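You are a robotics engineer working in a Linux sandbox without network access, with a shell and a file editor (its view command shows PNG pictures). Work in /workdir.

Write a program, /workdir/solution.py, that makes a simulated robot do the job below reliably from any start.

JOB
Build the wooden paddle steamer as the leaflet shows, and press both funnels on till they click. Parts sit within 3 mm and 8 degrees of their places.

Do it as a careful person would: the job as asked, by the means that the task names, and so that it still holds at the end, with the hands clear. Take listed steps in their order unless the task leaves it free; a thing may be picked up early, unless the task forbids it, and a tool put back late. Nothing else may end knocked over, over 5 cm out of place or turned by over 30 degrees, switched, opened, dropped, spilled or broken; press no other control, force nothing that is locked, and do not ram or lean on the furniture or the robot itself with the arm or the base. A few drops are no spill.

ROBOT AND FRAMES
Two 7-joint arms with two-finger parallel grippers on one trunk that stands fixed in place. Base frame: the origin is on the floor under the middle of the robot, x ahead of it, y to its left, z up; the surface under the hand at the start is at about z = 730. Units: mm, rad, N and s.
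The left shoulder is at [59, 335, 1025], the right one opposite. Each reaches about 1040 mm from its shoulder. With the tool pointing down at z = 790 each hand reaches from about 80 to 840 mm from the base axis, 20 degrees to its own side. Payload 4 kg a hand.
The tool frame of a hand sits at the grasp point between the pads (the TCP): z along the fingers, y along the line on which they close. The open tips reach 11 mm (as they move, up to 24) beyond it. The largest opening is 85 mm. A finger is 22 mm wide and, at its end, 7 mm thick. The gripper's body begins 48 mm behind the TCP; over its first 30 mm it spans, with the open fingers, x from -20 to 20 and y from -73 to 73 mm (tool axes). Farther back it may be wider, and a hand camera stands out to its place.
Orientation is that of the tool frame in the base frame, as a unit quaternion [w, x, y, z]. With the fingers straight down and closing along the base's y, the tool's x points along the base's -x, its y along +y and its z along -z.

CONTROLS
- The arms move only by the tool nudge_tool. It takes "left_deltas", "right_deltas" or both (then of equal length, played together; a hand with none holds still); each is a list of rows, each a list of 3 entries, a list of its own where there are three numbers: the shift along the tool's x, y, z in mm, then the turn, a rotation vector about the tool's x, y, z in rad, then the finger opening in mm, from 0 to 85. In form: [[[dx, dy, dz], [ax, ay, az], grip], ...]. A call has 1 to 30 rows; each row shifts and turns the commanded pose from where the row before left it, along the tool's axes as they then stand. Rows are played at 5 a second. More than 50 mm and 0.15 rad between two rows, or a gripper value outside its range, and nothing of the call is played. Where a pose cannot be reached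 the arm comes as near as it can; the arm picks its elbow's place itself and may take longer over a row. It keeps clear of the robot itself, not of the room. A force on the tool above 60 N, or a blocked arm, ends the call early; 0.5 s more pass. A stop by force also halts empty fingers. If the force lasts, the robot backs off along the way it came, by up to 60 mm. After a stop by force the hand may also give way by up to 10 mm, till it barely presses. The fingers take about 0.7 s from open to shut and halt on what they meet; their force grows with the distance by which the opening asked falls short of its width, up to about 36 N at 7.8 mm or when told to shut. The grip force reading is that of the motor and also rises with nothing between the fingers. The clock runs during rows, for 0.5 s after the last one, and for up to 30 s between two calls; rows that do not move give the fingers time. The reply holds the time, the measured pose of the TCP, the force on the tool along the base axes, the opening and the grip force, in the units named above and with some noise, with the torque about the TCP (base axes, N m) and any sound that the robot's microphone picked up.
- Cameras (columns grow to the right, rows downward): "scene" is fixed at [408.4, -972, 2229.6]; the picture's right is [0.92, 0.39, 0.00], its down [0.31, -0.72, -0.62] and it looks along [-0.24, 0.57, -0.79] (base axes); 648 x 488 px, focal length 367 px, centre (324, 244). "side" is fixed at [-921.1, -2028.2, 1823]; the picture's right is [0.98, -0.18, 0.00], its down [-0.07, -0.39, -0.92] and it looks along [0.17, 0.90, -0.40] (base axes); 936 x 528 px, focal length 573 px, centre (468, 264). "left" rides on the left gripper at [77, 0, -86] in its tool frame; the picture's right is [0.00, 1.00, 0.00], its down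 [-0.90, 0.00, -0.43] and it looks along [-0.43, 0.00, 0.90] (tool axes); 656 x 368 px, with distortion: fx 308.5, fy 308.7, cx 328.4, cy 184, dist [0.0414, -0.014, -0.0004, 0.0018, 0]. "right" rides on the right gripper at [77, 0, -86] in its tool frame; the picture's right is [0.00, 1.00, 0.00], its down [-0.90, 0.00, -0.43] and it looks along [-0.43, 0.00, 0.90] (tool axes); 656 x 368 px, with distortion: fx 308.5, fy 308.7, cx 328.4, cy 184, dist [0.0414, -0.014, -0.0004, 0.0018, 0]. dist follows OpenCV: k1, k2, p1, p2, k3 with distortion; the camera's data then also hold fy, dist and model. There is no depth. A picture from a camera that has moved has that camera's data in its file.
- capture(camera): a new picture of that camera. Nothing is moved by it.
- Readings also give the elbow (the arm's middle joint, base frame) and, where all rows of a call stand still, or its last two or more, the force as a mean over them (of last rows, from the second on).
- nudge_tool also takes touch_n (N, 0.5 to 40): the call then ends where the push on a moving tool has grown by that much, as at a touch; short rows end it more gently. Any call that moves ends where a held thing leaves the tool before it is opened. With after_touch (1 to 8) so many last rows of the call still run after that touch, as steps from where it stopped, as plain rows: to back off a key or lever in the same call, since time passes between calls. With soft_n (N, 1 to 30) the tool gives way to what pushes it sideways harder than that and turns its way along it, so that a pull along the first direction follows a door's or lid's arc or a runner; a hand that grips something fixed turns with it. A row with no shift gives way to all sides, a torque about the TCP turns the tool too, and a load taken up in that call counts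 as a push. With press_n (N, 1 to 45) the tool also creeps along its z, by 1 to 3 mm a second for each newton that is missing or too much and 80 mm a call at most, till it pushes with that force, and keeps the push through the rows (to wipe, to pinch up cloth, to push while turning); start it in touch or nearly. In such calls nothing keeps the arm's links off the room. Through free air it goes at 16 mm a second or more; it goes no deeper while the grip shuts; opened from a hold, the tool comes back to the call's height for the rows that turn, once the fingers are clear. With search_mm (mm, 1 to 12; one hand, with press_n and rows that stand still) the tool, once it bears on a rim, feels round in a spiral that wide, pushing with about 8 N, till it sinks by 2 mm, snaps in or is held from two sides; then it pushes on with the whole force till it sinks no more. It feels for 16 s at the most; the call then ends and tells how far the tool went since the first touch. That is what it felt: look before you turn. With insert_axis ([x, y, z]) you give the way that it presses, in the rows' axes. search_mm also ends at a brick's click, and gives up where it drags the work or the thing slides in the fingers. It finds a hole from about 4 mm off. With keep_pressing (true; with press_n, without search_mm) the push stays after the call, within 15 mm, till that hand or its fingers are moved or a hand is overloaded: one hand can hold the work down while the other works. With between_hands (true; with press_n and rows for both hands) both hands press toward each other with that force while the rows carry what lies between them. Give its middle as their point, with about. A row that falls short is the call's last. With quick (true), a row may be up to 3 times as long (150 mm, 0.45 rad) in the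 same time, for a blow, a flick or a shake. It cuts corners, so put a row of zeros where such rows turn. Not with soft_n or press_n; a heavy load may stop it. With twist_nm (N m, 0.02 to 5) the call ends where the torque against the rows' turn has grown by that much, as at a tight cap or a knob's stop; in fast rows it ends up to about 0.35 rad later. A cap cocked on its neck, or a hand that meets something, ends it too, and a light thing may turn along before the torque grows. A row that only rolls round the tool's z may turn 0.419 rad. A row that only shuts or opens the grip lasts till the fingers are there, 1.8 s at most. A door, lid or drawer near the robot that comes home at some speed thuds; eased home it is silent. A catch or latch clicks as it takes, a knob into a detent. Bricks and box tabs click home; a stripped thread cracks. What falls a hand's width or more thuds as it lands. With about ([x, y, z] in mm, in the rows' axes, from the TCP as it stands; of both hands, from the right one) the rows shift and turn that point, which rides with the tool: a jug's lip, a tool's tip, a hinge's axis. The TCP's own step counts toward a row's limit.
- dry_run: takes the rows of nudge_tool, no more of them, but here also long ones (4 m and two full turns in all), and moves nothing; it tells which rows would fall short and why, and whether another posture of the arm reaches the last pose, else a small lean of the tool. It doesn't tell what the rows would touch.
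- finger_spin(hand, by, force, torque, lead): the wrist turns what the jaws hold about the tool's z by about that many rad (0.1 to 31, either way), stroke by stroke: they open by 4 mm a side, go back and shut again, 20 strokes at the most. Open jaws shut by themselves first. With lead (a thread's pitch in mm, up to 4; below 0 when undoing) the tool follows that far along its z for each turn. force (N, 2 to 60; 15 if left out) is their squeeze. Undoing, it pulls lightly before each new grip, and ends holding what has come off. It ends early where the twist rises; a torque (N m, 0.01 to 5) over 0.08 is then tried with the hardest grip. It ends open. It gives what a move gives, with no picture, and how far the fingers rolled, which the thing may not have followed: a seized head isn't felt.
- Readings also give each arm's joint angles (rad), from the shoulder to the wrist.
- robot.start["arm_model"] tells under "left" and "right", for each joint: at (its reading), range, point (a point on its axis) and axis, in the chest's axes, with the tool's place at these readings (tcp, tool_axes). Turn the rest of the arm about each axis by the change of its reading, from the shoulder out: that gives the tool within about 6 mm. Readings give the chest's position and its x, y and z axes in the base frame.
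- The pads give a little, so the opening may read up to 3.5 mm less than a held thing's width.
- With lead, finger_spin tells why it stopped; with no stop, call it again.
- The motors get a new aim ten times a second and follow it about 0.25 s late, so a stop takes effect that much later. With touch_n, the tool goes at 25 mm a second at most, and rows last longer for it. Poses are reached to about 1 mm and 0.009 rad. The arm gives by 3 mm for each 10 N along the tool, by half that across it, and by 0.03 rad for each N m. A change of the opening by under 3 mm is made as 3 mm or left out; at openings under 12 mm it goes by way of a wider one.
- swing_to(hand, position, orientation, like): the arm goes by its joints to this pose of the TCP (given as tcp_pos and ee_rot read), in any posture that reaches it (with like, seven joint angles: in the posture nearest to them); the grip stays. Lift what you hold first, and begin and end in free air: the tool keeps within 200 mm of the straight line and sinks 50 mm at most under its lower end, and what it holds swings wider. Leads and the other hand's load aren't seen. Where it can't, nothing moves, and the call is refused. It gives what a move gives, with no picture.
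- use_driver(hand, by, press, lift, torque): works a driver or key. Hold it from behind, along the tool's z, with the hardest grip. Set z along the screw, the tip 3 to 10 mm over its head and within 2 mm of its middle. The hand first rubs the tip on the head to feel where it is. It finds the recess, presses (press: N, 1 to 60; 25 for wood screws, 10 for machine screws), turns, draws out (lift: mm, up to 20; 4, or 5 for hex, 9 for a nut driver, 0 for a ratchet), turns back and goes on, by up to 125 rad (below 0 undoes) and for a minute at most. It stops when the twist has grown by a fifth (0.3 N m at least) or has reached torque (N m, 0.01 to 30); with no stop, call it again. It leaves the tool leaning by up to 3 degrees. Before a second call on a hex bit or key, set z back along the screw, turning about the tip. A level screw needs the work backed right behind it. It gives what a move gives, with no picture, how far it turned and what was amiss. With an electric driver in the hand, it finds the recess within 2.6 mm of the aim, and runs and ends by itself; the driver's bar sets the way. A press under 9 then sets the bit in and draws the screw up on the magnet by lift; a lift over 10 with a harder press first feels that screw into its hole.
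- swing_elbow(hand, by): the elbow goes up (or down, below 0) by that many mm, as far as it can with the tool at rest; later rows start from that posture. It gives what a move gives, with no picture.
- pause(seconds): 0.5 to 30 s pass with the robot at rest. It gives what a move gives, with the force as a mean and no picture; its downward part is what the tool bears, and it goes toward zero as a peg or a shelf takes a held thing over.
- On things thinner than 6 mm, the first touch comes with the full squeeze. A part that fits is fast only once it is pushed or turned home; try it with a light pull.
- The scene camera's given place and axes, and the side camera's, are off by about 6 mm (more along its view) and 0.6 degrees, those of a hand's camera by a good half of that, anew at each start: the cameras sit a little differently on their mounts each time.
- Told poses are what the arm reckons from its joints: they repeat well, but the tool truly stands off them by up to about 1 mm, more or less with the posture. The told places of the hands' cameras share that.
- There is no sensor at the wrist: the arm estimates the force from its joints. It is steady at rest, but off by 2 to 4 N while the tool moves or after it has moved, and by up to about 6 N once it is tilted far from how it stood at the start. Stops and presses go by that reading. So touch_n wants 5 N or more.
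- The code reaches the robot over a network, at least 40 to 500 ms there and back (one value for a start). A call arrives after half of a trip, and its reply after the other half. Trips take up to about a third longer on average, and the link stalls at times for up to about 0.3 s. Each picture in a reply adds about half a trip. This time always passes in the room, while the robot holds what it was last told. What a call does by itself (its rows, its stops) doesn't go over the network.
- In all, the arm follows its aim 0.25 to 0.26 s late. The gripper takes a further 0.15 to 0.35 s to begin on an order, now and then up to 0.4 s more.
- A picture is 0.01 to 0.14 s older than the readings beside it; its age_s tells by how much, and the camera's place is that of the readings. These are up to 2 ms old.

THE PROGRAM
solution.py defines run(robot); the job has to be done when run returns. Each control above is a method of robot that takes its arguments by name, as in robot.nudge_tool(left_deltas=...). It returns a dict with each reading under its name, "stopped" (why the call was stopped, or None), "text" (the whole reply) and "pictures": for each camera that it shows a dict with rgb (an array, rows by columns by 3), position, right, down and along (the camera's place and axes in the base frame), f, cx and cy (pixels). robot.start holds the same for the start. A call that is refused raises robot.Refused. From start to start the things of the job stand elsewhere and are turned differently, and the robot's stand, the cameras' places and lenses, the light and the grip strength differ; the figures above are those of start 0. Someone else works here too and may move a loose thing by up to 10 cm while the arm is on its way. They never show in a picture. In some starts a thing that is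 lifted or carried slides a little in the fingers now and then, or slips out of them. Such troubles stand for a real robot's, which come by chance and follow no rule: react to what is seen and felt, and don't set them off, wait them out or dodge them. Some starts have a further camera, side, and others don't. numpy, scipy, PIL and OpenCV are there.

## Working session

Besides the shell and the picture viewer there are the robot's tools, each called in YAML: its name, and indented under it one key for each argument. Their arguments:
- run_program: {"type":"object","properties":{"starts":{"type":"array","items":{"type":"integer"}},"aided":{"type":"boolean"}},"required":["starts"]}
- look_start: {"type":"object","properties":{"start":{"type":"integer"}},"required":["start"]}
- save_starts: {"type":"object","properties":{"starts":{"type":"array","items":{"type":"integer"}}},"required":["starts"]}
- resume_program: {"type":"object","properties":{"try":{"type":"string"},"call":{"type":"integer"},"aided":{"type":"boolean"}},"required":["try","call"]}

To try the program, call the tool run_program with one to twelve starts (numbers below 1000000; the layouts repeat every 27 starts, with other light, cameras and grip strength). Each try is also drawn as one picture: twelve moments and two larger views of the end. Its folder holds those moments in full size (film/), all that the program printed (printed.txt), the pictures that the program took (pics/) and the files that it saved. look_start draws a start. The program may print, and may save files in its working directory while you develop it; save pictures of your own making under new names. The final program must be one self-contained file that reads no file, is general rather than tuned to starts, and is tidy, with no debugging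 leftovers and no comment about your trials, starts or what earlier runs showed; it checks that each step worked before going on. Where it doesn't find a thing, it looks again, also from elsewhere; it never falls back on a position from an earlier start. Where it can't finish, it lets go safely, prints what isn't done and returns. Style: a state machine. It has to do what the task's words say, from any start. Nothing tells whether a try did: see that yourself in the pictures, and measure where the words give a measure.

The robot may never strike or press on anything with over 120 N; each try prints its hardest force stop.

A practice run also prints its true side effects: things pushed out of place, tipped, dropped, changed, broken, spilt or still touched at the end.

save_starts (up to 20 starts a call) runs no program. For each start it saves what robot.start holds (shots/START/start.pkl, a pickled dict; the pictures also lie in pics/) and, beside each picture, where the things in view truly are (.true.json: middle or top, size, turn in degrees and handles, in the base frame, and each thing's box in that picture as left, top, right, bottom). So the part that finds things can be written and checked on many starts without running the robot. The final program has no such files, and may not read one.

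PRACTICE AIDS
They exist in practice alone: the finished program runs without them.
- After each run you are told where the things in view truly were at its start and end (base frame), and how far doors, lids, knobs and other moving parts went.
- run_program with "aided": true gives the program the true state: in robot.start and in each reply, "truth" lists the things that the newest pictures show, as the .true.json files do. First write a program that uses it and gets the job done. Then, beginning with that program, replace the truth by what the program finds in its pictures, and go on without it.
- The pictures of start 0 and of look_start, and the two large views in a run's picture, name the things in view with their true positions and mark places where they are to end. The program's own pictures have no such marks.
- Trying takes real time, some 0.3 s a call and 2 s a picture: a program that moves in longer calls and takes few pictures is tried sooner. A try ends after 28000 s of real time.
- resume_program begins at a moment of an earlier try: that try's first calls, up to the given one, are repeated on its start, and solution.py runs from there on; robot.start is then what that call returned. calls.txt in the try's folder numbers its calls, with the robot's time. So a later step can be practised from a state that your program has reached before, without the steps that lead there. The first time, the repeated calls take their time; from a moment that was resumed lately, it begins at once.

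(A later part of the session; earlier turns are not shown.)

```bash
cd /workdir && cat src/f_job.py | head -420
```

```text
# ---------------------------------------------------------------- the job

TRAVEL_MARGIN = 12.0
MOST_SETBACKS = 10
FAIR_PRICE = 11.0
SLANT = 0.95  # A long, low part that is let go at this slant settles on its foot.


class OutOfReach(Trouble):
    """A dry run found no way; nothing has moved."""


def camera_pose(arm, eye, spin, tilt):
    """The tool's pose that puts its camera at eye, looking down, tilted toward its own side of the hand."""
    fingers_off = angle(arm.told_mount[:3, 2], EZ)
    R = attitude(spin, -(fingers_off + tilt) * rot(EZ * spin) @ EY)
    return within_reach(arm, frame(eye - R @ arm.told_mount[:3, 3], R))


def rest_pose(arm):
    return frame(arm.shoulder * (1, 1, 0) + (340, 170 * arm.side, TABLE + 290), attitude(0.3 * arm.side))


class Job:
    """The states of the job; each returns the next one, or None at the end."""

    def __init__(self, robot):
        self.arms = [Arm(robot, "right", -1), Arm(robot, "left", 1)]
        self.arm, self.scene, self.surveyed = self.arms[0], Scene(), False
        self.part = self.plan = self.seat = None    # what is moved, how, and to which pose on the hull, if to any
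        self.turn = self.offset = None              # from the part's pose to the plan's, and from pictures to readings
        self.gripped = self.held = self.put = None  # the part in the tool frame, at first and now; the tool at the seat
        self.spot = None                            # where to look first for what is missing
        self.failed = []
        self.setbacks = self.misses = self.most_placed = 0

    def after(self, state):
        """The state that follows trouble in this one."""
        placed = len(self.scene.seated())
        self.setbacks = 1 if placed > self.most_placed else self.setbacks + 1
        self.most_placed = max(placed, self.most_placed)
        if state == self.withdraw:
            return self.report
        if state == self.give_up:
            return self.withdraw
        return self.recover if self.setbacks <= MOST_SETBACKS else self.give_up

    # ---- moving about

    def obstacles(self, middle, *without):
        return Terrain(self.scene.items(*without), middle, 700, 3.0, (TRAVEL_MARGIN,))

    def path(self, arm, start, goal, opening, held=None):
        """A route over all that is known; a long one also keeps high enough for what may not be."""
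        body = hand_shape(round(opening)).surface[::2]
        if held is not None:
            body = np.vstack([body, apply(held, self.part.kind.shape.surface[::7])])
        terrain = self.obstacles((start[:3, 3] + goal[:3, 3]) / 2, self.part if held is not None else None)
        if np.linalg.norm(goal[:2, 3] - start[:2, 3]) > 60:
            np.maximum(terrain.layers, TABLE + (128 if held is None else 63), out=terrain.layers)
        return route(arm, start, goal, terrain, body, TRAVEL_MARGIN)

    def travel(self, arm, goal, opening):
        """Go somewhere with an empty hand, which takes its new opening once it is clear."""
        poses = self.path(arm, arm.pose, goal, max(opening, arm.opening))
        if not arm.reaches(poses):
            raise OutOfReach(f"the {arm.name} arm finds no way")
        if abs(opening - arm.opening) > 1:
            rise = [pose for pose in poses if np.linalg.norm(pose[:2, 3] - arm.pose[:2, 3]) < 1]
            if rise:
                arm.move(*rise)
            poses, arm.opening = poses[len(rise):] or poses[-1:], opening
        arm.move(*poses)

    def make_way(self, arm):
        """Move the other arm aside."""
        for other in self.arms:
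            if other is not arm and apart(other.pose, rest_pose(other))[0] > 30:
                self.travel(other, rest_pose(other), other.opening)

    def look_from(self, arm, eye, spin=0.0, tilt=0.0):
        pose = camera_pose(arm, np.asarray(eye, float), spin, tilt)
        clearance = self.obstacles(pose[:3, 3]).gaps(apply(pose, hand_shape(FULL_OPENING).surface)).min()
        self.make_way(arm)
        self.travel(arm, within_reach(arm, shifted(pose, EZ * max(0, 25 - clearance))), FULL_OPENING)
        return arm.look()

    def tour(self, spot):
        """Pictures of a spot from up to three sides."""
        arms = sorted(self.arms, key=lambda arm: np.linalg.norm(arm.shoulder - spot) - 100 * (arm is self.arm))
        views, twist = [], 0.2 * (self.setbacks % 3 - 1)
        for arm, (spin, tilt) in product(arms, ((1.2, -0.4), (0, 0.25), (-1.2, -0.4), (0, -0.3))):
            sight = rot(EZ * (spin + twist)) @ (np.sin(tilt + 0.1), 0, -np.cos(tilt + 0.1))
            if len(views) < 3:
                with suppress(OutOfReach):
                    views.append(self.look_from(arm, spot - 320 * sight, spin + twist, tilt))
                    self.arm = arm
        if not views:
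            raise Trouble("no camera gets there")
        return views

    # ---- finding things

    def unfold(self):
        """Bring an arm whose shoulder or wrist is bent the other way round into the usual posture."""
        for arm in self.arms:
            if min(arm.joints[1], arm.joints[5]) < 0:
                self.make_way(arm)
                with suppress(arm.robot.Refused):
                    arm.swing(shifted(rest_pose(arm), (50, -80 * arm.side, 30)))
        return self.survey

    def survey(self):
        """Find the board and the hull, calibrate both cameras on the hull, then find the leaflet and the parts."""
        self.scene = scene = Scene()
        wide = []
        for arm in self.arms:
            self.arm, arm.mount = arm, arm.told_mount
            for x, y in ((590, 20), (560, -150), (590, 250), (420, 50)):
                wide.append(self.look_from(arm, (x - 10 * self.setbacks, y * arm.side, TABLE + 480), tilt=0.17))
                if scene.hull or self.find_hull(wide):
                    break
            else:
                raise Trouble("the hull was not found")
            wide.append(self.calibrate_camera(arm, wide[-1]))
        scene.board.pose = shifted(scene.board.pose, EZ * (scene.hull.pose[2, 3] - scene.board.pose[2, 3]))
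        scene.check(scene.board, wide, (8, 8, 0.1, 0.001, 0.001, 0.02))
        scene.search(Thing(LEAFLET_STAND), wide, (scene.board.pose @ frame((0, 230, 0)), 250, 80), swing=0.25)
        scene.find_parts(wide, (scene.board.pose, 380, 162))
        self.surveyed = True
        return self.look_around if scene.missing() else self.choose

    def find_hull(self, views):
        scene, hull = self.scene, Thing(HULL)
        if not scene.board:
            scene.find_board(views)
        if scene.board and scene.search(hull, views, (scene.board.pose, 260, 160)):
            scene.hull = hull
        return bool(scene.hull)

    def calibrate_camera(self, arm, first):
        """Take three more pictures for it, and return the one that shows this arm's half of the board."""
        scene = self.scene
        board, ahead = scene.board.pose, yaw_of(scene.board.pose) + np.pi / 2
        views = [self.look_from(arm, apply(board, (-255 * arm.side, -15, 330)), ahead)]
        for turn in (1, -1):
            views.append(self.look_from(arm, scene.hull.middle + board[:3, :3] @ (-70 * turn, 0, 210), ahead + 1.2 * turn, -0.35))
        scene.move(scene.hull, calibrate(arm, [first] + views, HULL.shape, scene.hull.pose))
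        scores = [agreement(HULL.shape, scene.hull.pose, view, [])[0] for view in [first] + views]
        note(arm.name, "mount", arm.mount[:3, 3], np.degrees(rotvec(arm.mount[:3, :3] @ arm.told_mount[:3, :3].T)), "hull", show(scene.hull.pose), np.array(scores))  #D
        if min(scores) < FOUND - 0.02 * self.setbacks:
            raise Trouble(f"the {arm.name} camera's pictures of the hull disagree")
        return views[0]

    def look_around(self):
        """See what has changed where something went wrong; while anything is missing or doubtful, look farther afield."""
        scene = self.scene
        places = [(0, 0), (-250, 0), (250, 0)] + [(-420, -60), (-200, -260), (200, -260), (420, -60)] * (self.setbacks > 1)
        spots = [apply(scene.board.pose, (x, y, 0)) for x, y in places]
        if self.spot is not None:
            spots = [self.spot] + sorted(spots, key=lambda spot: np.linalg.norm(spot - self.spot))
        for spot in spots:
            views = self.tour(np.r_[spot[:2], TABLE + 30])
            scene.review(views)
            scene.find_parts(views, (frame(spot), 210, 210), tumbled=True)
            for part in [part for kind in KIT for part in scene.loose(kind)]:
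                scene.note_seat(part)
            if not (scene.missing() or scene.doubtful()):
                break
        scene.least_merit = max(0.8 * scene.least_merit, GONE) if scene.missing() else FOUND
        self.spot = None
        return self.choose

    # ---- planning

    def choose(self):
        """Take the leaflet's next place, and the part and grip that suit it best."""
        scene = self.scene
        self.plan = None
        for self.part in scene.of(FUNNEL):
            if self.part.seat is not None and not self.part.clicked and self.part.presses < 2:
                return self.press
        self.part = None
        fake(self)  #D
        if not scene.open_steps():
            return self.inspect
        step = scene.open_steps()[0]
        tasks = [(part, scene.hull.pose @ seat) for kind, seat in step for part in scene.loose(kind)]
        for limit in (FAIR_PRICE, np.inf):
            if any(self.adopt(scene.loose(kind), scene.hull.pose @ seat @ kind.turns, True, limit) for kind, seat in step):
                return self.approach
            for part, seat in tasks * (self.setbacks < MOST_SETBACKS):
                if any(self.adopt([part], *stopover, limit) for stopover in self.stopovers(part, seat, limit - 1)):
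                    self.setbacks += 1
                    return self.approach
        if not tasks or self.setbacks >= MOST_SETBACKS:
            raise Trouble(f"no {step[0][0].name} can be taken")
        self.setbacks += 1
        self.part = tasks[self.setbacks % len(tasks)][0]
        self.spot = self.part.middle
        return self.push

    def site(self, part, poses, gaps):
        return Site(part.kind, poses, self.scene.items(part), gaps, self.failed)

    def adopt(self, parts, goals, on_hull, limit):
        """Take up the best plan that brings one of the parts to one of the goals and passes a dry run."""
        sites = [(part, self.site(part, part.like_poses(), TAKING), self.site(part, goals, PUTTING)) for part in parts]
        for _ in range(5):
            options = [(plan, part) for part, *ends in sites for plan in plans(self.arms, part.kind, *ends, limit)]
            if not options:
                return False
            plan, part = min(options, key=lambda option: option[0].price + 0.3 * (option[0].arm is not self.arm))
            self.plan, self.part, self.arm, self.turn = plan, part, plan.arm, inv(part.pose) @ plan.start
            self.seat = inv(self.scene.hull.pose) @ plan.goal if on_hull else None
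            note("==", part.kind.name, plan.arm.name, round(plan.price, 1), "w", plan.grip.width, "lean", [round(np.degrees(angle(-EZ, (T @ plan.grip.tool)[:3, 2]))) for T in (plan.start, plan.goal)], plan.grip.tool[:3, 3], plan.opening, plan.release, "" if on_hull else "STOPOVER " + show(plan.goal))  #D
            if self.feasible():
                return True
            self.failed += [(plan.arm, pose @ plan.grip.tool) for pose in (plan.start, plan.goal)]
        return False

    def feasible(self):
        arm, plan = self.arm, self.plan
        take, put = plan.start @ plan.grip.tool, plan.goal @ plan.grip.tool
        lifted, hover = shifted(take, EZ * plan.lift), shifted(put, EZ * (self.part.kind.depth + HOVER))
        self.make_way(arm)
        poses = self.path(arm, arm.pose, self.over_part(), plan.opening) + [take, lifted]
        return arm.reaches(poses + self.path(arm, lifted, hover, plan.grip.width, inv(plan.grip.tool)) + [put])

    def stopovers(self, part, seat, limit):
        """Where to put down a part that no grip brings straight to its seat, so that a new grip gets it further."""
        scene, kind, uprightness = self.scene, part.kind, part.pose[2, 2]
        nearest = [seat @ kind.turns]
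        if kind is FLAGSTAFF and np.linalg.norm(part.pose[:3, 3] - seat[:3, 3]) > 5:
            nearest.append(seat @ even_turns(24))
            yield nearest[-1], True
        for spot in scene.free_spots(part):
            targets = [self.site(part, poses, PUTTING) for poses in nearest]
            attitudes = [R for R in kind.attitudes if R[2, 2] > min(uprightness, 0.7) - 0.5] + [part.like_poses()[0][:3, :3]]
            for poses in filter(None, (scene.free_poses(part, spot, R) for R in attitudes)):
                there, turns = self.site(part, poses, TAKING), kind.turns if poses[0][2, 2] > UPRIGHT else kind.turns[:1]
                onward = next(filter(None, (plans(self.arms, kind, there, target, limit) for target in targets)), [])
                if onward:
                    poses = [plan.start @ turn for plan in onward[:8] for turn in turns]
                    yield poses, False
                    targets.append(self.site(part, poses, PUTTING))
            if uprightness < -0.7:
                for poses in filter(None, (scene.free_poses(part, spot, rot(side * SLANT * EY)) for side in (1, -1))):
                    yield poses, False

    # ---- taking a part

    def take_pose(self):
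        return self.part.pose @ self.turn @ self.plan.grip.tool

    def over_part(self):
        """The hand just above the part, ready to go down round it."""
        take = self.take_pose()
        top = apply(self.part.pose, self.part.kind.shape.corners)[:, 2].max()
        tips = apply(take, EZ * tip_reach(self.plan.opening))[2]
        return within_reach(self.arm, shifted(take, EZ * max(45, top + 22 - tips)))

    def approach(self):
        """Go over the part and see it from close by."""
        arm, part, planned = self.arm, self.part, self.take_pose()
        self.spot = part.middle
        self.travel(arm, self.over_part(), self.plan.opening)
        view = arm.look()
        if not self.scene.check(part, [view]):
            self.scene.forget(part)
            raise Trouble(f"the {part.kind.name} is not where it was")
        self.offset = arm.pose @ inv(view.tool)
        if np.greater(apart(planned, self.take_pose()), (5, 0.12)).any() and self.setbacks < MOST_SETBACKS:
            self.setbacks += 1
            return self.choose
        return self.grasp

    def grasp(self):
        """Go down round the part, feeling for anything in the way, and shut the fingers."""
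        arm, part, plan = self.arm, self.part, self.plan
        take = self.offset @ self.take_pose()
        self.failed.append((arm, take))
        way = [within_reach(arm, shifted(take, EZ * z)) for z in np.linspace(arm.pose[2, 3] - take[2, 3], 0, 8)]
        arm.move(way[0])
        if arm.feel(*way, step=5, force=9):
            arm.feel(take, step=3, force=9)
        note("at take", show(inv(take) @ arm.pose), arm.force)  #D
        if np.greater(apart(arm.pose, take), (3, 0.05)).any():
            raise Trouble("the fingers did not get down round the part")
        view, axis = arm.look(), part.pose[:3, 2]
        if not self.scene.check(part, [view], np.multiply(part.spread, 0.6), FAINT) or part.pose[:3, 2] @ axis < 0:
            raise Trouble(f"the {part.kind.name} is not between the fingers as planned")
        arm.open_to(0)
        note("width", arm.width, arm.force)  #D
        if not (arm.holding and -4 < arm.width - plan.grip.width < 2):
            arm.open_to(plan.opening)
            raise Trouble("the fingers did not close on the part as planned")
        self.failed.pop()
        self.held = self.gripped = self.squared(inv(view.tool) @ part.pose @ self.turn)
        arm.clicked, self.misses, part.merit = False, 0, 1.0
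        return self.carry

    def squared(self, held):
        """A part's pose in the tool frame after the pads have centred and squared it."""
        planned = inv(self.plan.grip.tool)
        change = held @ inv(planned)
        centre = apply(planned, self.part.kind.shape.middle * EZ)
        shift = (apply(change, centre) - centre) * (1, 0, 1)
        return twisted(planned, np.r_[shift, rotvec(change[:3, :3]) * EY], centre)

    def carry(self):
        """Lift the part and bring it over its goal."""
        arm, plan = self.arm, self.plan
        regrip(self)  #D
        arm.rise(plan.lift, step=10)
        height = 25 + (self.part.kind.peg if self.seat is None else self.part.kind.depth)
        hover = within_reach(arm, shifted(plan.goal @ inv(self.held), EZ * height))
        inject(self, hover)  #D
        arm.move(*self.path(arm, arm.pose, hover, plan.grip.width, self.held))
        return self.set_down if self.seat is None else self.align

    def see_held(self, view):
        """Measure how the part sits in the fingers. Since the grip it may have slid and swung under its weight,
        and by much where they now hold it by a thinner place."""
        shape, pads = self.part.kind.shape, apply(view.tool, EZ * (tip_reach(self.plan.grip.width) - 8))
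        across = view.tool[:3, 1]
        level = unit(np.cross(across, EZ))
        axes = np.column_stack([level, across, np.cross(level, across)])

        def tried(start, spread):
            pose = fit(shape, start, [view], [], spread, (4, 3, 2, 2), axes, pads)[0]
            return agreement(shape, pose, view, [])[0], pose

        firm, loose = (0.5, 0.6, 0.8, 0.005, 0.012, 0.005), (0.6, 0.6, 3, 0.005, 0.06, 0.005)
        first = view.tool @ self.gripped
        score, pose = tried(first, firm)
        if self.arm.width > self.plan.grip.width - 4:
            starts = [twisted(first, np.r_[-drop * EZ, swing * across], pads)
                      for drop, swing in product((-9, -6, -3, 0, 3, 6, 9, 13), (-0.1, 0, 0.1))]
        else:
            starts = [twisted(shifted(first, aside * level - drop * EZ), np.r_[0, 0, 0, swing * across], pads)
                      for drop, swing, aside in product(range(6, 42, 4), np.linspace(-0.5, 0.5, 11), range(-4, 5, 2))]
        best, slid = max((tried(start, loose) for start in starts + [view.tool @ self.held]), key=rating)
        note("held", round(score, 2), show(inv(view.tool) @ pose @ inv(self.gripped)), round(best, 2), show(inv(view.tool) @ slid @ inv(self.gripped)))  #D
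        if best > max(1.2 * score, 0.3):
            pose = slid
        self.held, self.part.pose = inv(view.tool) @ pose, pose

    # ---- putting it down

    def see_built(self, views, least=FAINT):
        """Make sure that the parts put on so far are still in their places, as far as these pictures show them."""
        for part in self.scene.seated():
            if not (part.clicked or self.scene.check(part, views, SLIGHT, least)):
                self.spot = part.middle
                self.scene.forget(part)
                raise Trouble(f"the {part.kind.name} has left its place")

    def sight(self, view):
        """See the held part and the hull, and work out the tool's pose at the seat. Returns how the part stands to it."""
        arm, scene = self.arm, self.scene
        self.see_held(view)
        if not (scene.check(scene.hull, [view], SLIGHT, FAINT) or scene.check(scene.hull, [view])):
            raise Trouble("the hull is not where it was")
        goal = scene.hull.pose @ self.seat
        if not self.part.kind.fold:
            goal = goal @ yawed(yaw_of(inv(goal) @ self.part.pose))
        self.put = arm.as_told(view, goal @ inv(self.held))
        note("   off", show(inv(goal) @ self.part.pose))  #D
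        return inv(goal) @ self.part.pose

    def align(self):
        """Bring the part square over its pins, by pictures that show both."""
        arm, kind = self.arm, self.part.kind
        for attempt in range(4):
            view = arm.look()
            off = self.sight(view)
            self.see_built([view])
            around = Terrain(self.scene.items(self.part), self.put[:3, 3], 340, 1.0, (0,))
            if around.gaps(apply(self.put, hand_shape(self.plan.grip.width).surface)).min() < -4:
                self.failed.append((arm, self.put))
                raise Trouble(f"the hand has no room the way it holds the {kind.name}")
            miss = np.linalg.norm(off[:2, 3]) + np.linalg.norm(rotvec(off[:3, :3])) * 0.5 * kind.shape.radius
            if attempt and miss < 1.5 and off[2, 3] < kind.depth + HOVER + 3:
                break
            if arm.feel(shifted(self.put, EZ * (kind.depth + HOVER - 2)), step=5, force=12):
                return self.back_off
        return self.insert

    def insert(self):
        """Lower the part onto its pins, feeling for them where it hangs, and push it home."""
        arm, kind = self.arm, self.part.kind

        def height():
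            return arm.pose[2, 3] - self.put[2, 3]

        arm.feel(shifted(self.put, EZ * (height() - 2)), shifted(self.put, -2 * EZ), step=max(2, height() / 24), force=12)
        note("insert", arm.pose[:3, 3] - self.put[:3, 3], arm.force)  #D
        searched = False
        for _ in range(6):
            before = height()
            arm.push_down(12, min(30, 4 + int(max(before, 0) / 2)))
            stuck = before - height() < 2
            if height() < 4 or stuck and searched:
                break
            if stuck:
                arm.push_down(10, search_mm=3 + self.misses)
                searched = True
        note("left", arm.pose[:3, 3] - self.put[:3, 3])  #D
        if height() < 4 and (kind is FUNNEL and not arm.clicked or height() > 2):
            arm.push_down(20)
        if kind is FUNNEL and arm.clicked or self.misses > 1 and height() < 4 or self.sight(arm.look())[2, 3] < 4:
            return self.release
        return self.back_off

    def back_off(self):
        """Lift the part clear of its pins for another try."""
        arm, kind = self.arm, self.part.kind
```

```bash
cd /workdir && sed -n 420,580p src/f_job.py; cat src/z_dev.py; cat t65.py t66.py
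```

```text
        arm, kind = self.arm, self.part.kind
        self.misses += 1
        if self.misses > 3:
            self.failed.append((arm, self.put))
            raise Trouble(f"the {kind.name} does not go onto its pins")
        arm.rise(max(self.put[2, 3] + kind.depth + HOVER + 5 - arm.pose[2, 3], 8), step=8)
        return self.align

    def let_go(self, pose):
        self.part.pose, self.spot = pose, pose[:3, 3]
        self.arm.open_to(self.plan.release)
        self.held = None
        self.arm.move(shifted(self.arm.pose, -RETREAT * self.arm.pose[:3, 2]), step=15)
        self.arm.rise(38)

    def release(self):
        """Let go, and see that the part has stayed in its place."""
        arm, part, scene = self.arm, self.part, self.scene
        home = scene.hull.pose @ self.seat
        part.clicked, part.spread = arm.clicked, LEANING
        self.let_go(home)
        view = arm.look()
        scene.check(scene.hull, [view], SLIGHT)
        scene.move(part, scene.hull.pose @ self.seat)
        if part.kind is FUNNEL and part.clicked or scene.check(part, [view], (2, 2, 2, 0.02, 0.02, 0.05)):
            scene.note_seat(part)
        if part.seat is None:
            raise Trouble(f"the {part.kind.name} does not yet stand as the leaflet shows")
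        self.see_built([view])
        return self.choose

    def set_down(self):
        """Put the part down for a new grip. It may tip as it is let go, so its pose counts as doubtful."""
        arm, goal = self.arm, self.plan.goal
        view = arm.look()
        self.see_held(view)
        put = arm.as_told(view, goal @ inv(self.held))
        arm.move(shifted(put, EZ * (self.part.kind.peg + 10)), step=15)
        arm.feel(shifted(put, -4 * EZ), step=2, force=7)
        self.let_go(view.tool @ inv(arm.as_told(view, view.tool)) @ arm.pose @ self.held)
        self.part.merit = FOUND
        return self.look_around

    # ---- with shut fingers

    def come_over(self, arm, pose):
        """Bring the shut fingers over a pose at the part, and look. Returns the pose as the picture corrects it."""
        scene, part = self.scene, self.part
        self.arm, self.spot = arm, part.middle
        self.make_way(arm)
        self.travel(arm, within_reach(arm, shifted(pose, 35 * EZ)), 0)
        view = arm.look()
        if not (scene.check(part, [view]) if part.seat is None else scene.check(scene.hull, [view], SLIGHT, FAINT)):
            raise Trouble(f"the {part.kind.name} is not where it was")
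        return shifted(pose, apply(arm.as_told(view, np.eye(4)), part.middle) - self.spot)

    def press(self):
        """Press on top of a funnel, harder and harder, till it clicks."""
        funnel = self.part
        funnel.presses += 1
        top = apply(funnel.pose, EZ * FUNNEL.shape.corners[:, 2].max())
        arm = min(self.arms, key=lambda arm: np.linalg.norm(arm.shoulder - top) - 60 * (arm is self.arm))
        R = within_reach(arm, frame(top + 45 * EZ, attitude(0)))[:3, :3]
        touch = self.come_over(arm, frame(top - R[:, 2] * tip_reach(0), R))
        arm.clicked = False
        arm.move(shifted(touch, 10 * EZ), step=15)
        arm.feel(shifted(touch, -4 * EZ), step=2, force=8)
        for force in (20, 28, 36, 45):
            if not arm.clicked:
                arm.push_down(force)
        funnel.clicked = arm.clicked
        arm.rise(30)
        return self.choose

    def push(self):
        """Push a part that no grip suits to where one will."""
        options = self.scene.pushes(self.arms, self.part)
        if not options:
            self.scene.forget(self.part)
            raise Trouble(f"the fingers cannot get at the {self.part.kind.name}")

        def reluctance(option):
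            price, _, start, _ = option
            return price + 3 * sum(apart(start, pose)[0] < 15 for _, pose in self.failed)

        _, arm, start, way = min(options, key=reluctance)
        note("== push", self.part.kind.name, show(start), way)  #D
        self.failed.append((arm, start))
        start = self.come_over(arm, start)
        arm.feel(start, step=4, force=9)
        if arm.pose[2, 3] < start[2, 3] + 4:
            arm.feel(shifted(arm.pose, way), step=4, force=12)
        arm.rise(50)
        self.scene.things.remove(self.part)
        return self.look_around

    # ---- trouble and the end

    def recover(self):
        """Put back what is still held; then rise and look."""
        arm = self.arm
        if self.held is not None and arm.holding:
            self.plan.goal, self.plan.release, self.seat = self.plan.start, self.plan.opening, None
            self.plan.lift = self.part.kind.depth + LIFT_OFF
            return self.carry
        if self.held is not None:
            self.spot, self.held = arm.pose[:3, 3], None
            self.scene.things.remove(self.part)
        for arm in self.arms:
            if arm.pose[2, 3] < TABLE + 220:
                arm.rise(50)
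        return self.look_around if self.surveyed else self.unfold

    def inspect(self):
        """See the whole steamer once more."""
        views = self.tour(self.scene.hull.middle)
        self.scene.review(views)
        self.see_built(views, GONE)
        return self.withdraw

    def give_up(self):
        """Lower what is still held till it rests on something, and let go."""
        arm = self.arm
        if self.held is not None and arm.holding:
            down = shifted(arm.pose, EZ * (TABLE - arm.pose[2, 3]))
            arm.feel(down, step=5, force=7)
            self.let_go(arm.pose @ self.held)
        return self.withdraw

    def withdraw(self):
        for arm in self.arms:
            self.travel(arm, rest_pose(arm), arm.opening)
        return self.report

    def report(self):
        scene = self.scene
        undone = [f"the {kind.name} is not in its place" for step in scene.open_steps() for kind, _ in step]
        undone += ["a funnel has not clicked" for part in scene.seated() if part.kind is FUNNEL and not part.clicked]
        print("Not done: " + "; ".join(undone) if undone else "The steamer is built.")


def run(robot):
    robot = recorded(robot)  #D
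    job = Job(robot)
    state = job.unfold
    while state:
        try:
            state = state()
        except (Trouble, robot.Refused) as trouble:
            note("TROUBLE", state.__name__, trouble, show(job.arm.pose))  #D
            print(f"{state.__name__}: {trouble}")
            state = job.after(state)


import pickle, time, traceback
np.set_printoptions(suppress=True, linewidth=200, precision=2)
LAST, LOG, VERBOSE = {}, [], []
CLOCK = [0, 0.0]
def note(*a):
    line = " ".join(map(str, [f"[{CLOCK[0]} {CLOCK[1]:.0f}s]"] + [round(float(x), 2) if isinstance(x, (float, np.floating)) else x for x in a]))
    LOG.append(line)
    if VERBOSE or str(a[0]).startswith(("END", "INJECT")): print(line[:170], flush=True)
def show(T):
    return "(%.1f %.1f %.1f|%.1f %.1f %.1f)" % (*T[:3, 3], *np.degrees(rotvec(T[:3, :3])))
def extra(reply):
    known = ("time_s", "left_", "right_", "chest", "truth", "left joints", "right joints")
    return [l[:110] for l in reply["text"].splitlines() if l.strip() and not l.startswith(known)]
class recorded:
    log = []
    def __init__(s, robot):
        s.robot, s.start, s.Refused = robot, robot.start, robot.Refused
        if len(s.start.get("pictures") or ()) < 3:
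            s.start = dict(robot.pause(seconds=0.5))
            s.start["pictures"] = {h: robot.capture(camera=h)["pictures"][h] for h in ("left", "right")}
            s.start["arm_model"] = robot.start.get("arm_model") or {h: {"point": np.array([[0, 0, 0], [59, 335 * g, 0]])} for h, g in (("left", 1), ("right", -1))}
        s.keep("start", {}, s.start)
    def keep(s, name, args, reply):
        r = dict(reply)
        r["pictures"] = {c: {k: v for k, v in p.items() if k != "rgb"} for c, p in (reply.get("pictures") or {}).items()}
        s.log.append((name, args, r))
    def __getattr__(s, name):
        def call(**args):
            reply = getattr(s.robot, name)(**args)
            CLOCK[0] += 1; CLOCK[1] = reply.get("time_s", CLOCK[1])
            LAST.clear(); LAST.update(reply)
            s.keep(name, args, reply)
            if name == "nudge_tool" and ("heard" in reply or any(w in reply["text"].lower() for w in ("reach", "left the", "short"))): note("!", extra(reply))
            return reply
        return call
DROP = {}
DROPPED = {}
def inject(job, hover):
    arm, kind = job.arm, job.part.kind
    key = len(job.scene.seated())
    rng = np.random.default_rng([key, int(abs(job.scene.board.pose[1, 3]) * 10)])
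    if key in DROPPED or rng.random() >= DROP.get(kind.name, 0): return
    DROPPED[key] = 1
    rows = arm.rows(job.path(arm, arm.pose, hover, job.plan.grip.width, job.held), 45, 0.145)
    rows = rows[:max(2, int(len(rows) * rng.uniform(0.15, 0.75)))]
    for r in rows[-2:]: r[2] = min(85.0, job.plan.grip.width + 10.0)
    note("INJECT", kind.name, len(rows))
    arm.play(rows)
REGRIP = []
def regrip(job):
    arm, name = job.arm, job.part.kind.name
    if name not in REGRIP: return
    REGRIP.remove(name)
    rng = np.random.default_rng([len(name), int(abs(job.scene.board.pose[1, 3]) * 10)])
    swing = rng.uniform(-0.3, 0.3)
    arm.open_to(job.plan.opening)
    T = shifted(arm.pose, EZ * rng.uniform(21, 26))
    arm.move(T, twisted(T, np.r_[0, 0, 0, swing * T[:3, 1]], apply(T, EZ * 18)), step=15)
    arm.open_to(0)
    note("INJECT regrip", name, swing, arm.width)
FAKE = []
def fake(job):
    scene = job.scene
    steps = scene.open_steps()
    for kind, seat in (steps[0] if steps else []):
        if kind.name in FAKE and scene.loose(kind):
            FAKE.remove(kind.name)
            part = scene.loose(kind)[0]
            part.seat, part.pose = seat, scene.hull.pose @ seat
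            note("INJECT fake", kind.name)
KEPT = dict(views={}, fits={})
def keep_fits():
    global agreement
    names = {id(k.shape): k.name for k in list(KIT) + [HULL, BOARD, LEAFLET_STAND]}
    ag, lk = agreement, Arm.look
    def agreement(shape, T, view, others):
        r = ag(shape, T, view, others)
        KEPT["fits"].setdefault(CLOCK[0], []).append((names[id(shape)], T, view.number, [(names[id(a)], b) for a, b in others], r))
        return r
    def look(arm):
        v = lk(arm); v.number = CLOCK[0]
        KEPT["views"][v.number] = dict(arm=arm.name, mount=arm.mount, told=arm.told_mount, width=min(round(arm.width), 85), tint=arm.board_tint, pose=arm.pose)
        return v
    Arm.look = look
_run = run
def run(robot):
    t = time.process_time()
    keep_fits()
    try:
        _run(robot)
    except Exception:
        print(traceback.format_exc()[-900:])
    finally:
        note("END cpu", round(time.process_time() - t))
        pickle.dump(recorded.log, open("rec.pkl", "wb"))
        open("log.txt", "w").write("\n".join(LOG) + "\n")
        pickle.dump(KEPT, open("kept.pkl", "wb"))
from tr import *
VERBOSE.clear()
class O: pass
def sh(D): return '(%.1f %.1f|%.1f)'%(D[0,3],D[2,3],np.degrees(rotvec(D[:3,:3])[1]))
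def load(run,dev,h,n,w):
    d=[v for v in dev.d['views'].values() if v['arm']==h][-1];a=FakeArm(h);a.mount=d['mount'];a.told_mount=d['told'];a.width=w;a.board_tint=d['tint']
    f=rundir(run)+f'/pics/{n:03d}_{h}';p=json.load(open(f+'.json'));p['rgb']=cv2.imread(f+'.png')[:,:,::-1].copy();return View(p,a)
def case(run,devrun,h,name,first,nums,w):
    dev=Cache(devrun);k=ALL[name];shape=k.shape
    L=open(rundir(devrun)+'/log.txt').read().splitlines()
    H=max([f for c in dev.d['fits'] if 30<c<70 for f in dev.d['fits'][c] if f[0]=='hull'],key=lambda f:f[4][0]*f[4][1])[1]
    T0=max([f for c in dev.d['fits'] if c<35 for f in dev.d['fits'][c] if f[0]==name],key=lambda f:f[4][0]*min(f[4][1],.7))[1]
    v=load(run,dev,h,first,w+16);T=max((fit(shape,shifted(T0,(a,b,0)),[v],[],STANDING)[0] for a in range(-24,25,4) for b in range(-24,25,4)),key=lambda T:agreement(shape,T,v,[])[0])
    g=inv(v.tool)@T;print(name,'grasp fit',agreement(shape,T,v,[])[0],show(g))
    R=g[:3,:3];y=R[:,1]*np.sign(R[1,1]);g=frame(g[:3,3],rot(np.cross(y,EY))@R);g[1,3]=0
    j=O();j.part=Thing(k);j.plan=O();j.plan.grip=O();j.plan.grip.width=w;j.arm=O();j.arm.width=w;j.held=j.gripped=g
    seat=frame([s for st in STEPS for kk,s in st if kk is k][0])
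    for n in nums: yield n,load(run,dev,h,n,w),j,H,seat,shape,g
CASES=[('39.62','40.62','right','saloon block',57,(62,64,66,68,77,80,82,89,91,94),50),('39.64','40.64','left','sun deck',75,(79,82,88,90,92,99,103,110,116),56)]
if __name__=='__main__':
  for args in CASES:
    free=None
    for n,v,j,H,seat,shape,g in case(*args):
        Job.see_held(j,v);mine=agreement(shape,j.part.pose,v,[])[0]
        pads=apply(v.tool,EZ*(tip_reach(args[-1])-8));ax=v.tool[:3,:3]
        R=[]
        for dx,dz,s in product((-6,-3,0,3,6),(-4,0,4),(-.08,0,.08)):
            P=fit(shape,twisted(j.part.pose,np.r_[ax@(dx,0,dz),s*ax[:,1]],pads),[v],[],(5,.6,5,.005,.1,.005),(6,4,3,2,2,2),ax,pads)[0];R.append((agreement(shape,P,v,[])[0],P))
        s,P=max(R,key=rating)
        o=[(shape,P)]+([(SALOON.shape,H@frame((3,0,DECK)))] if args[3]=='sun deck' else [])
        Hn=fit(HULL.shape,H,[v],o,SLIGHT)[0]
        print(n,'mine %.2f'%mine,sh(j.held@inv(g)),'free %.2f'%s,sh(inv(v.tool)@P@inv(g)),'off mine',show(inv(Hn@seat)@j.part.pose),'free',show(inv(Hn@seat)@P),'hull',show(inv(H)@Hn)[:16])
from t65 import *
ims=[]
for args,pick in zip(CASES,((62,68),(79,82))):
    for n,v,j,H,seat,shape,g in case(*args):
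        Job.see_held(j,v)
        if n not in pick: continue
        pads=apply(v.tool,EZ*(tip_reach(args[-1])-8));ax=v.tool[:3,:3];S=[]
        for dx in range(-12,13,2):
            P=fit(shape,shifted(j.part.pose,dx*j.part.pose[:3,0]),[v],[],(.3,.6,3,.005,.06,.005),(4,3,2,2),j.part.pose[:3,:3],pads)[0];S.append(agreement(shape,P,v,[])[0])
        print(n,sh(j.held@inv(g)),np.array(S))
        o=[(shape,j.part.pose)]+([(SALOON.shape,H@frame((3,0,DECK)))] if args[3]=='sun deck' else [])
        Hn=fit(HULL.shape,H,[v],o,SLIGHT)[0];print(show(inv(Hn@seat)@j.part.pose))
        ims.append(overlay(v,[o[0],(HULL.shape,Hn)],2,o)[:,380:940])
        if n==pick[-1]: break
montage(ims,4,.85)
```

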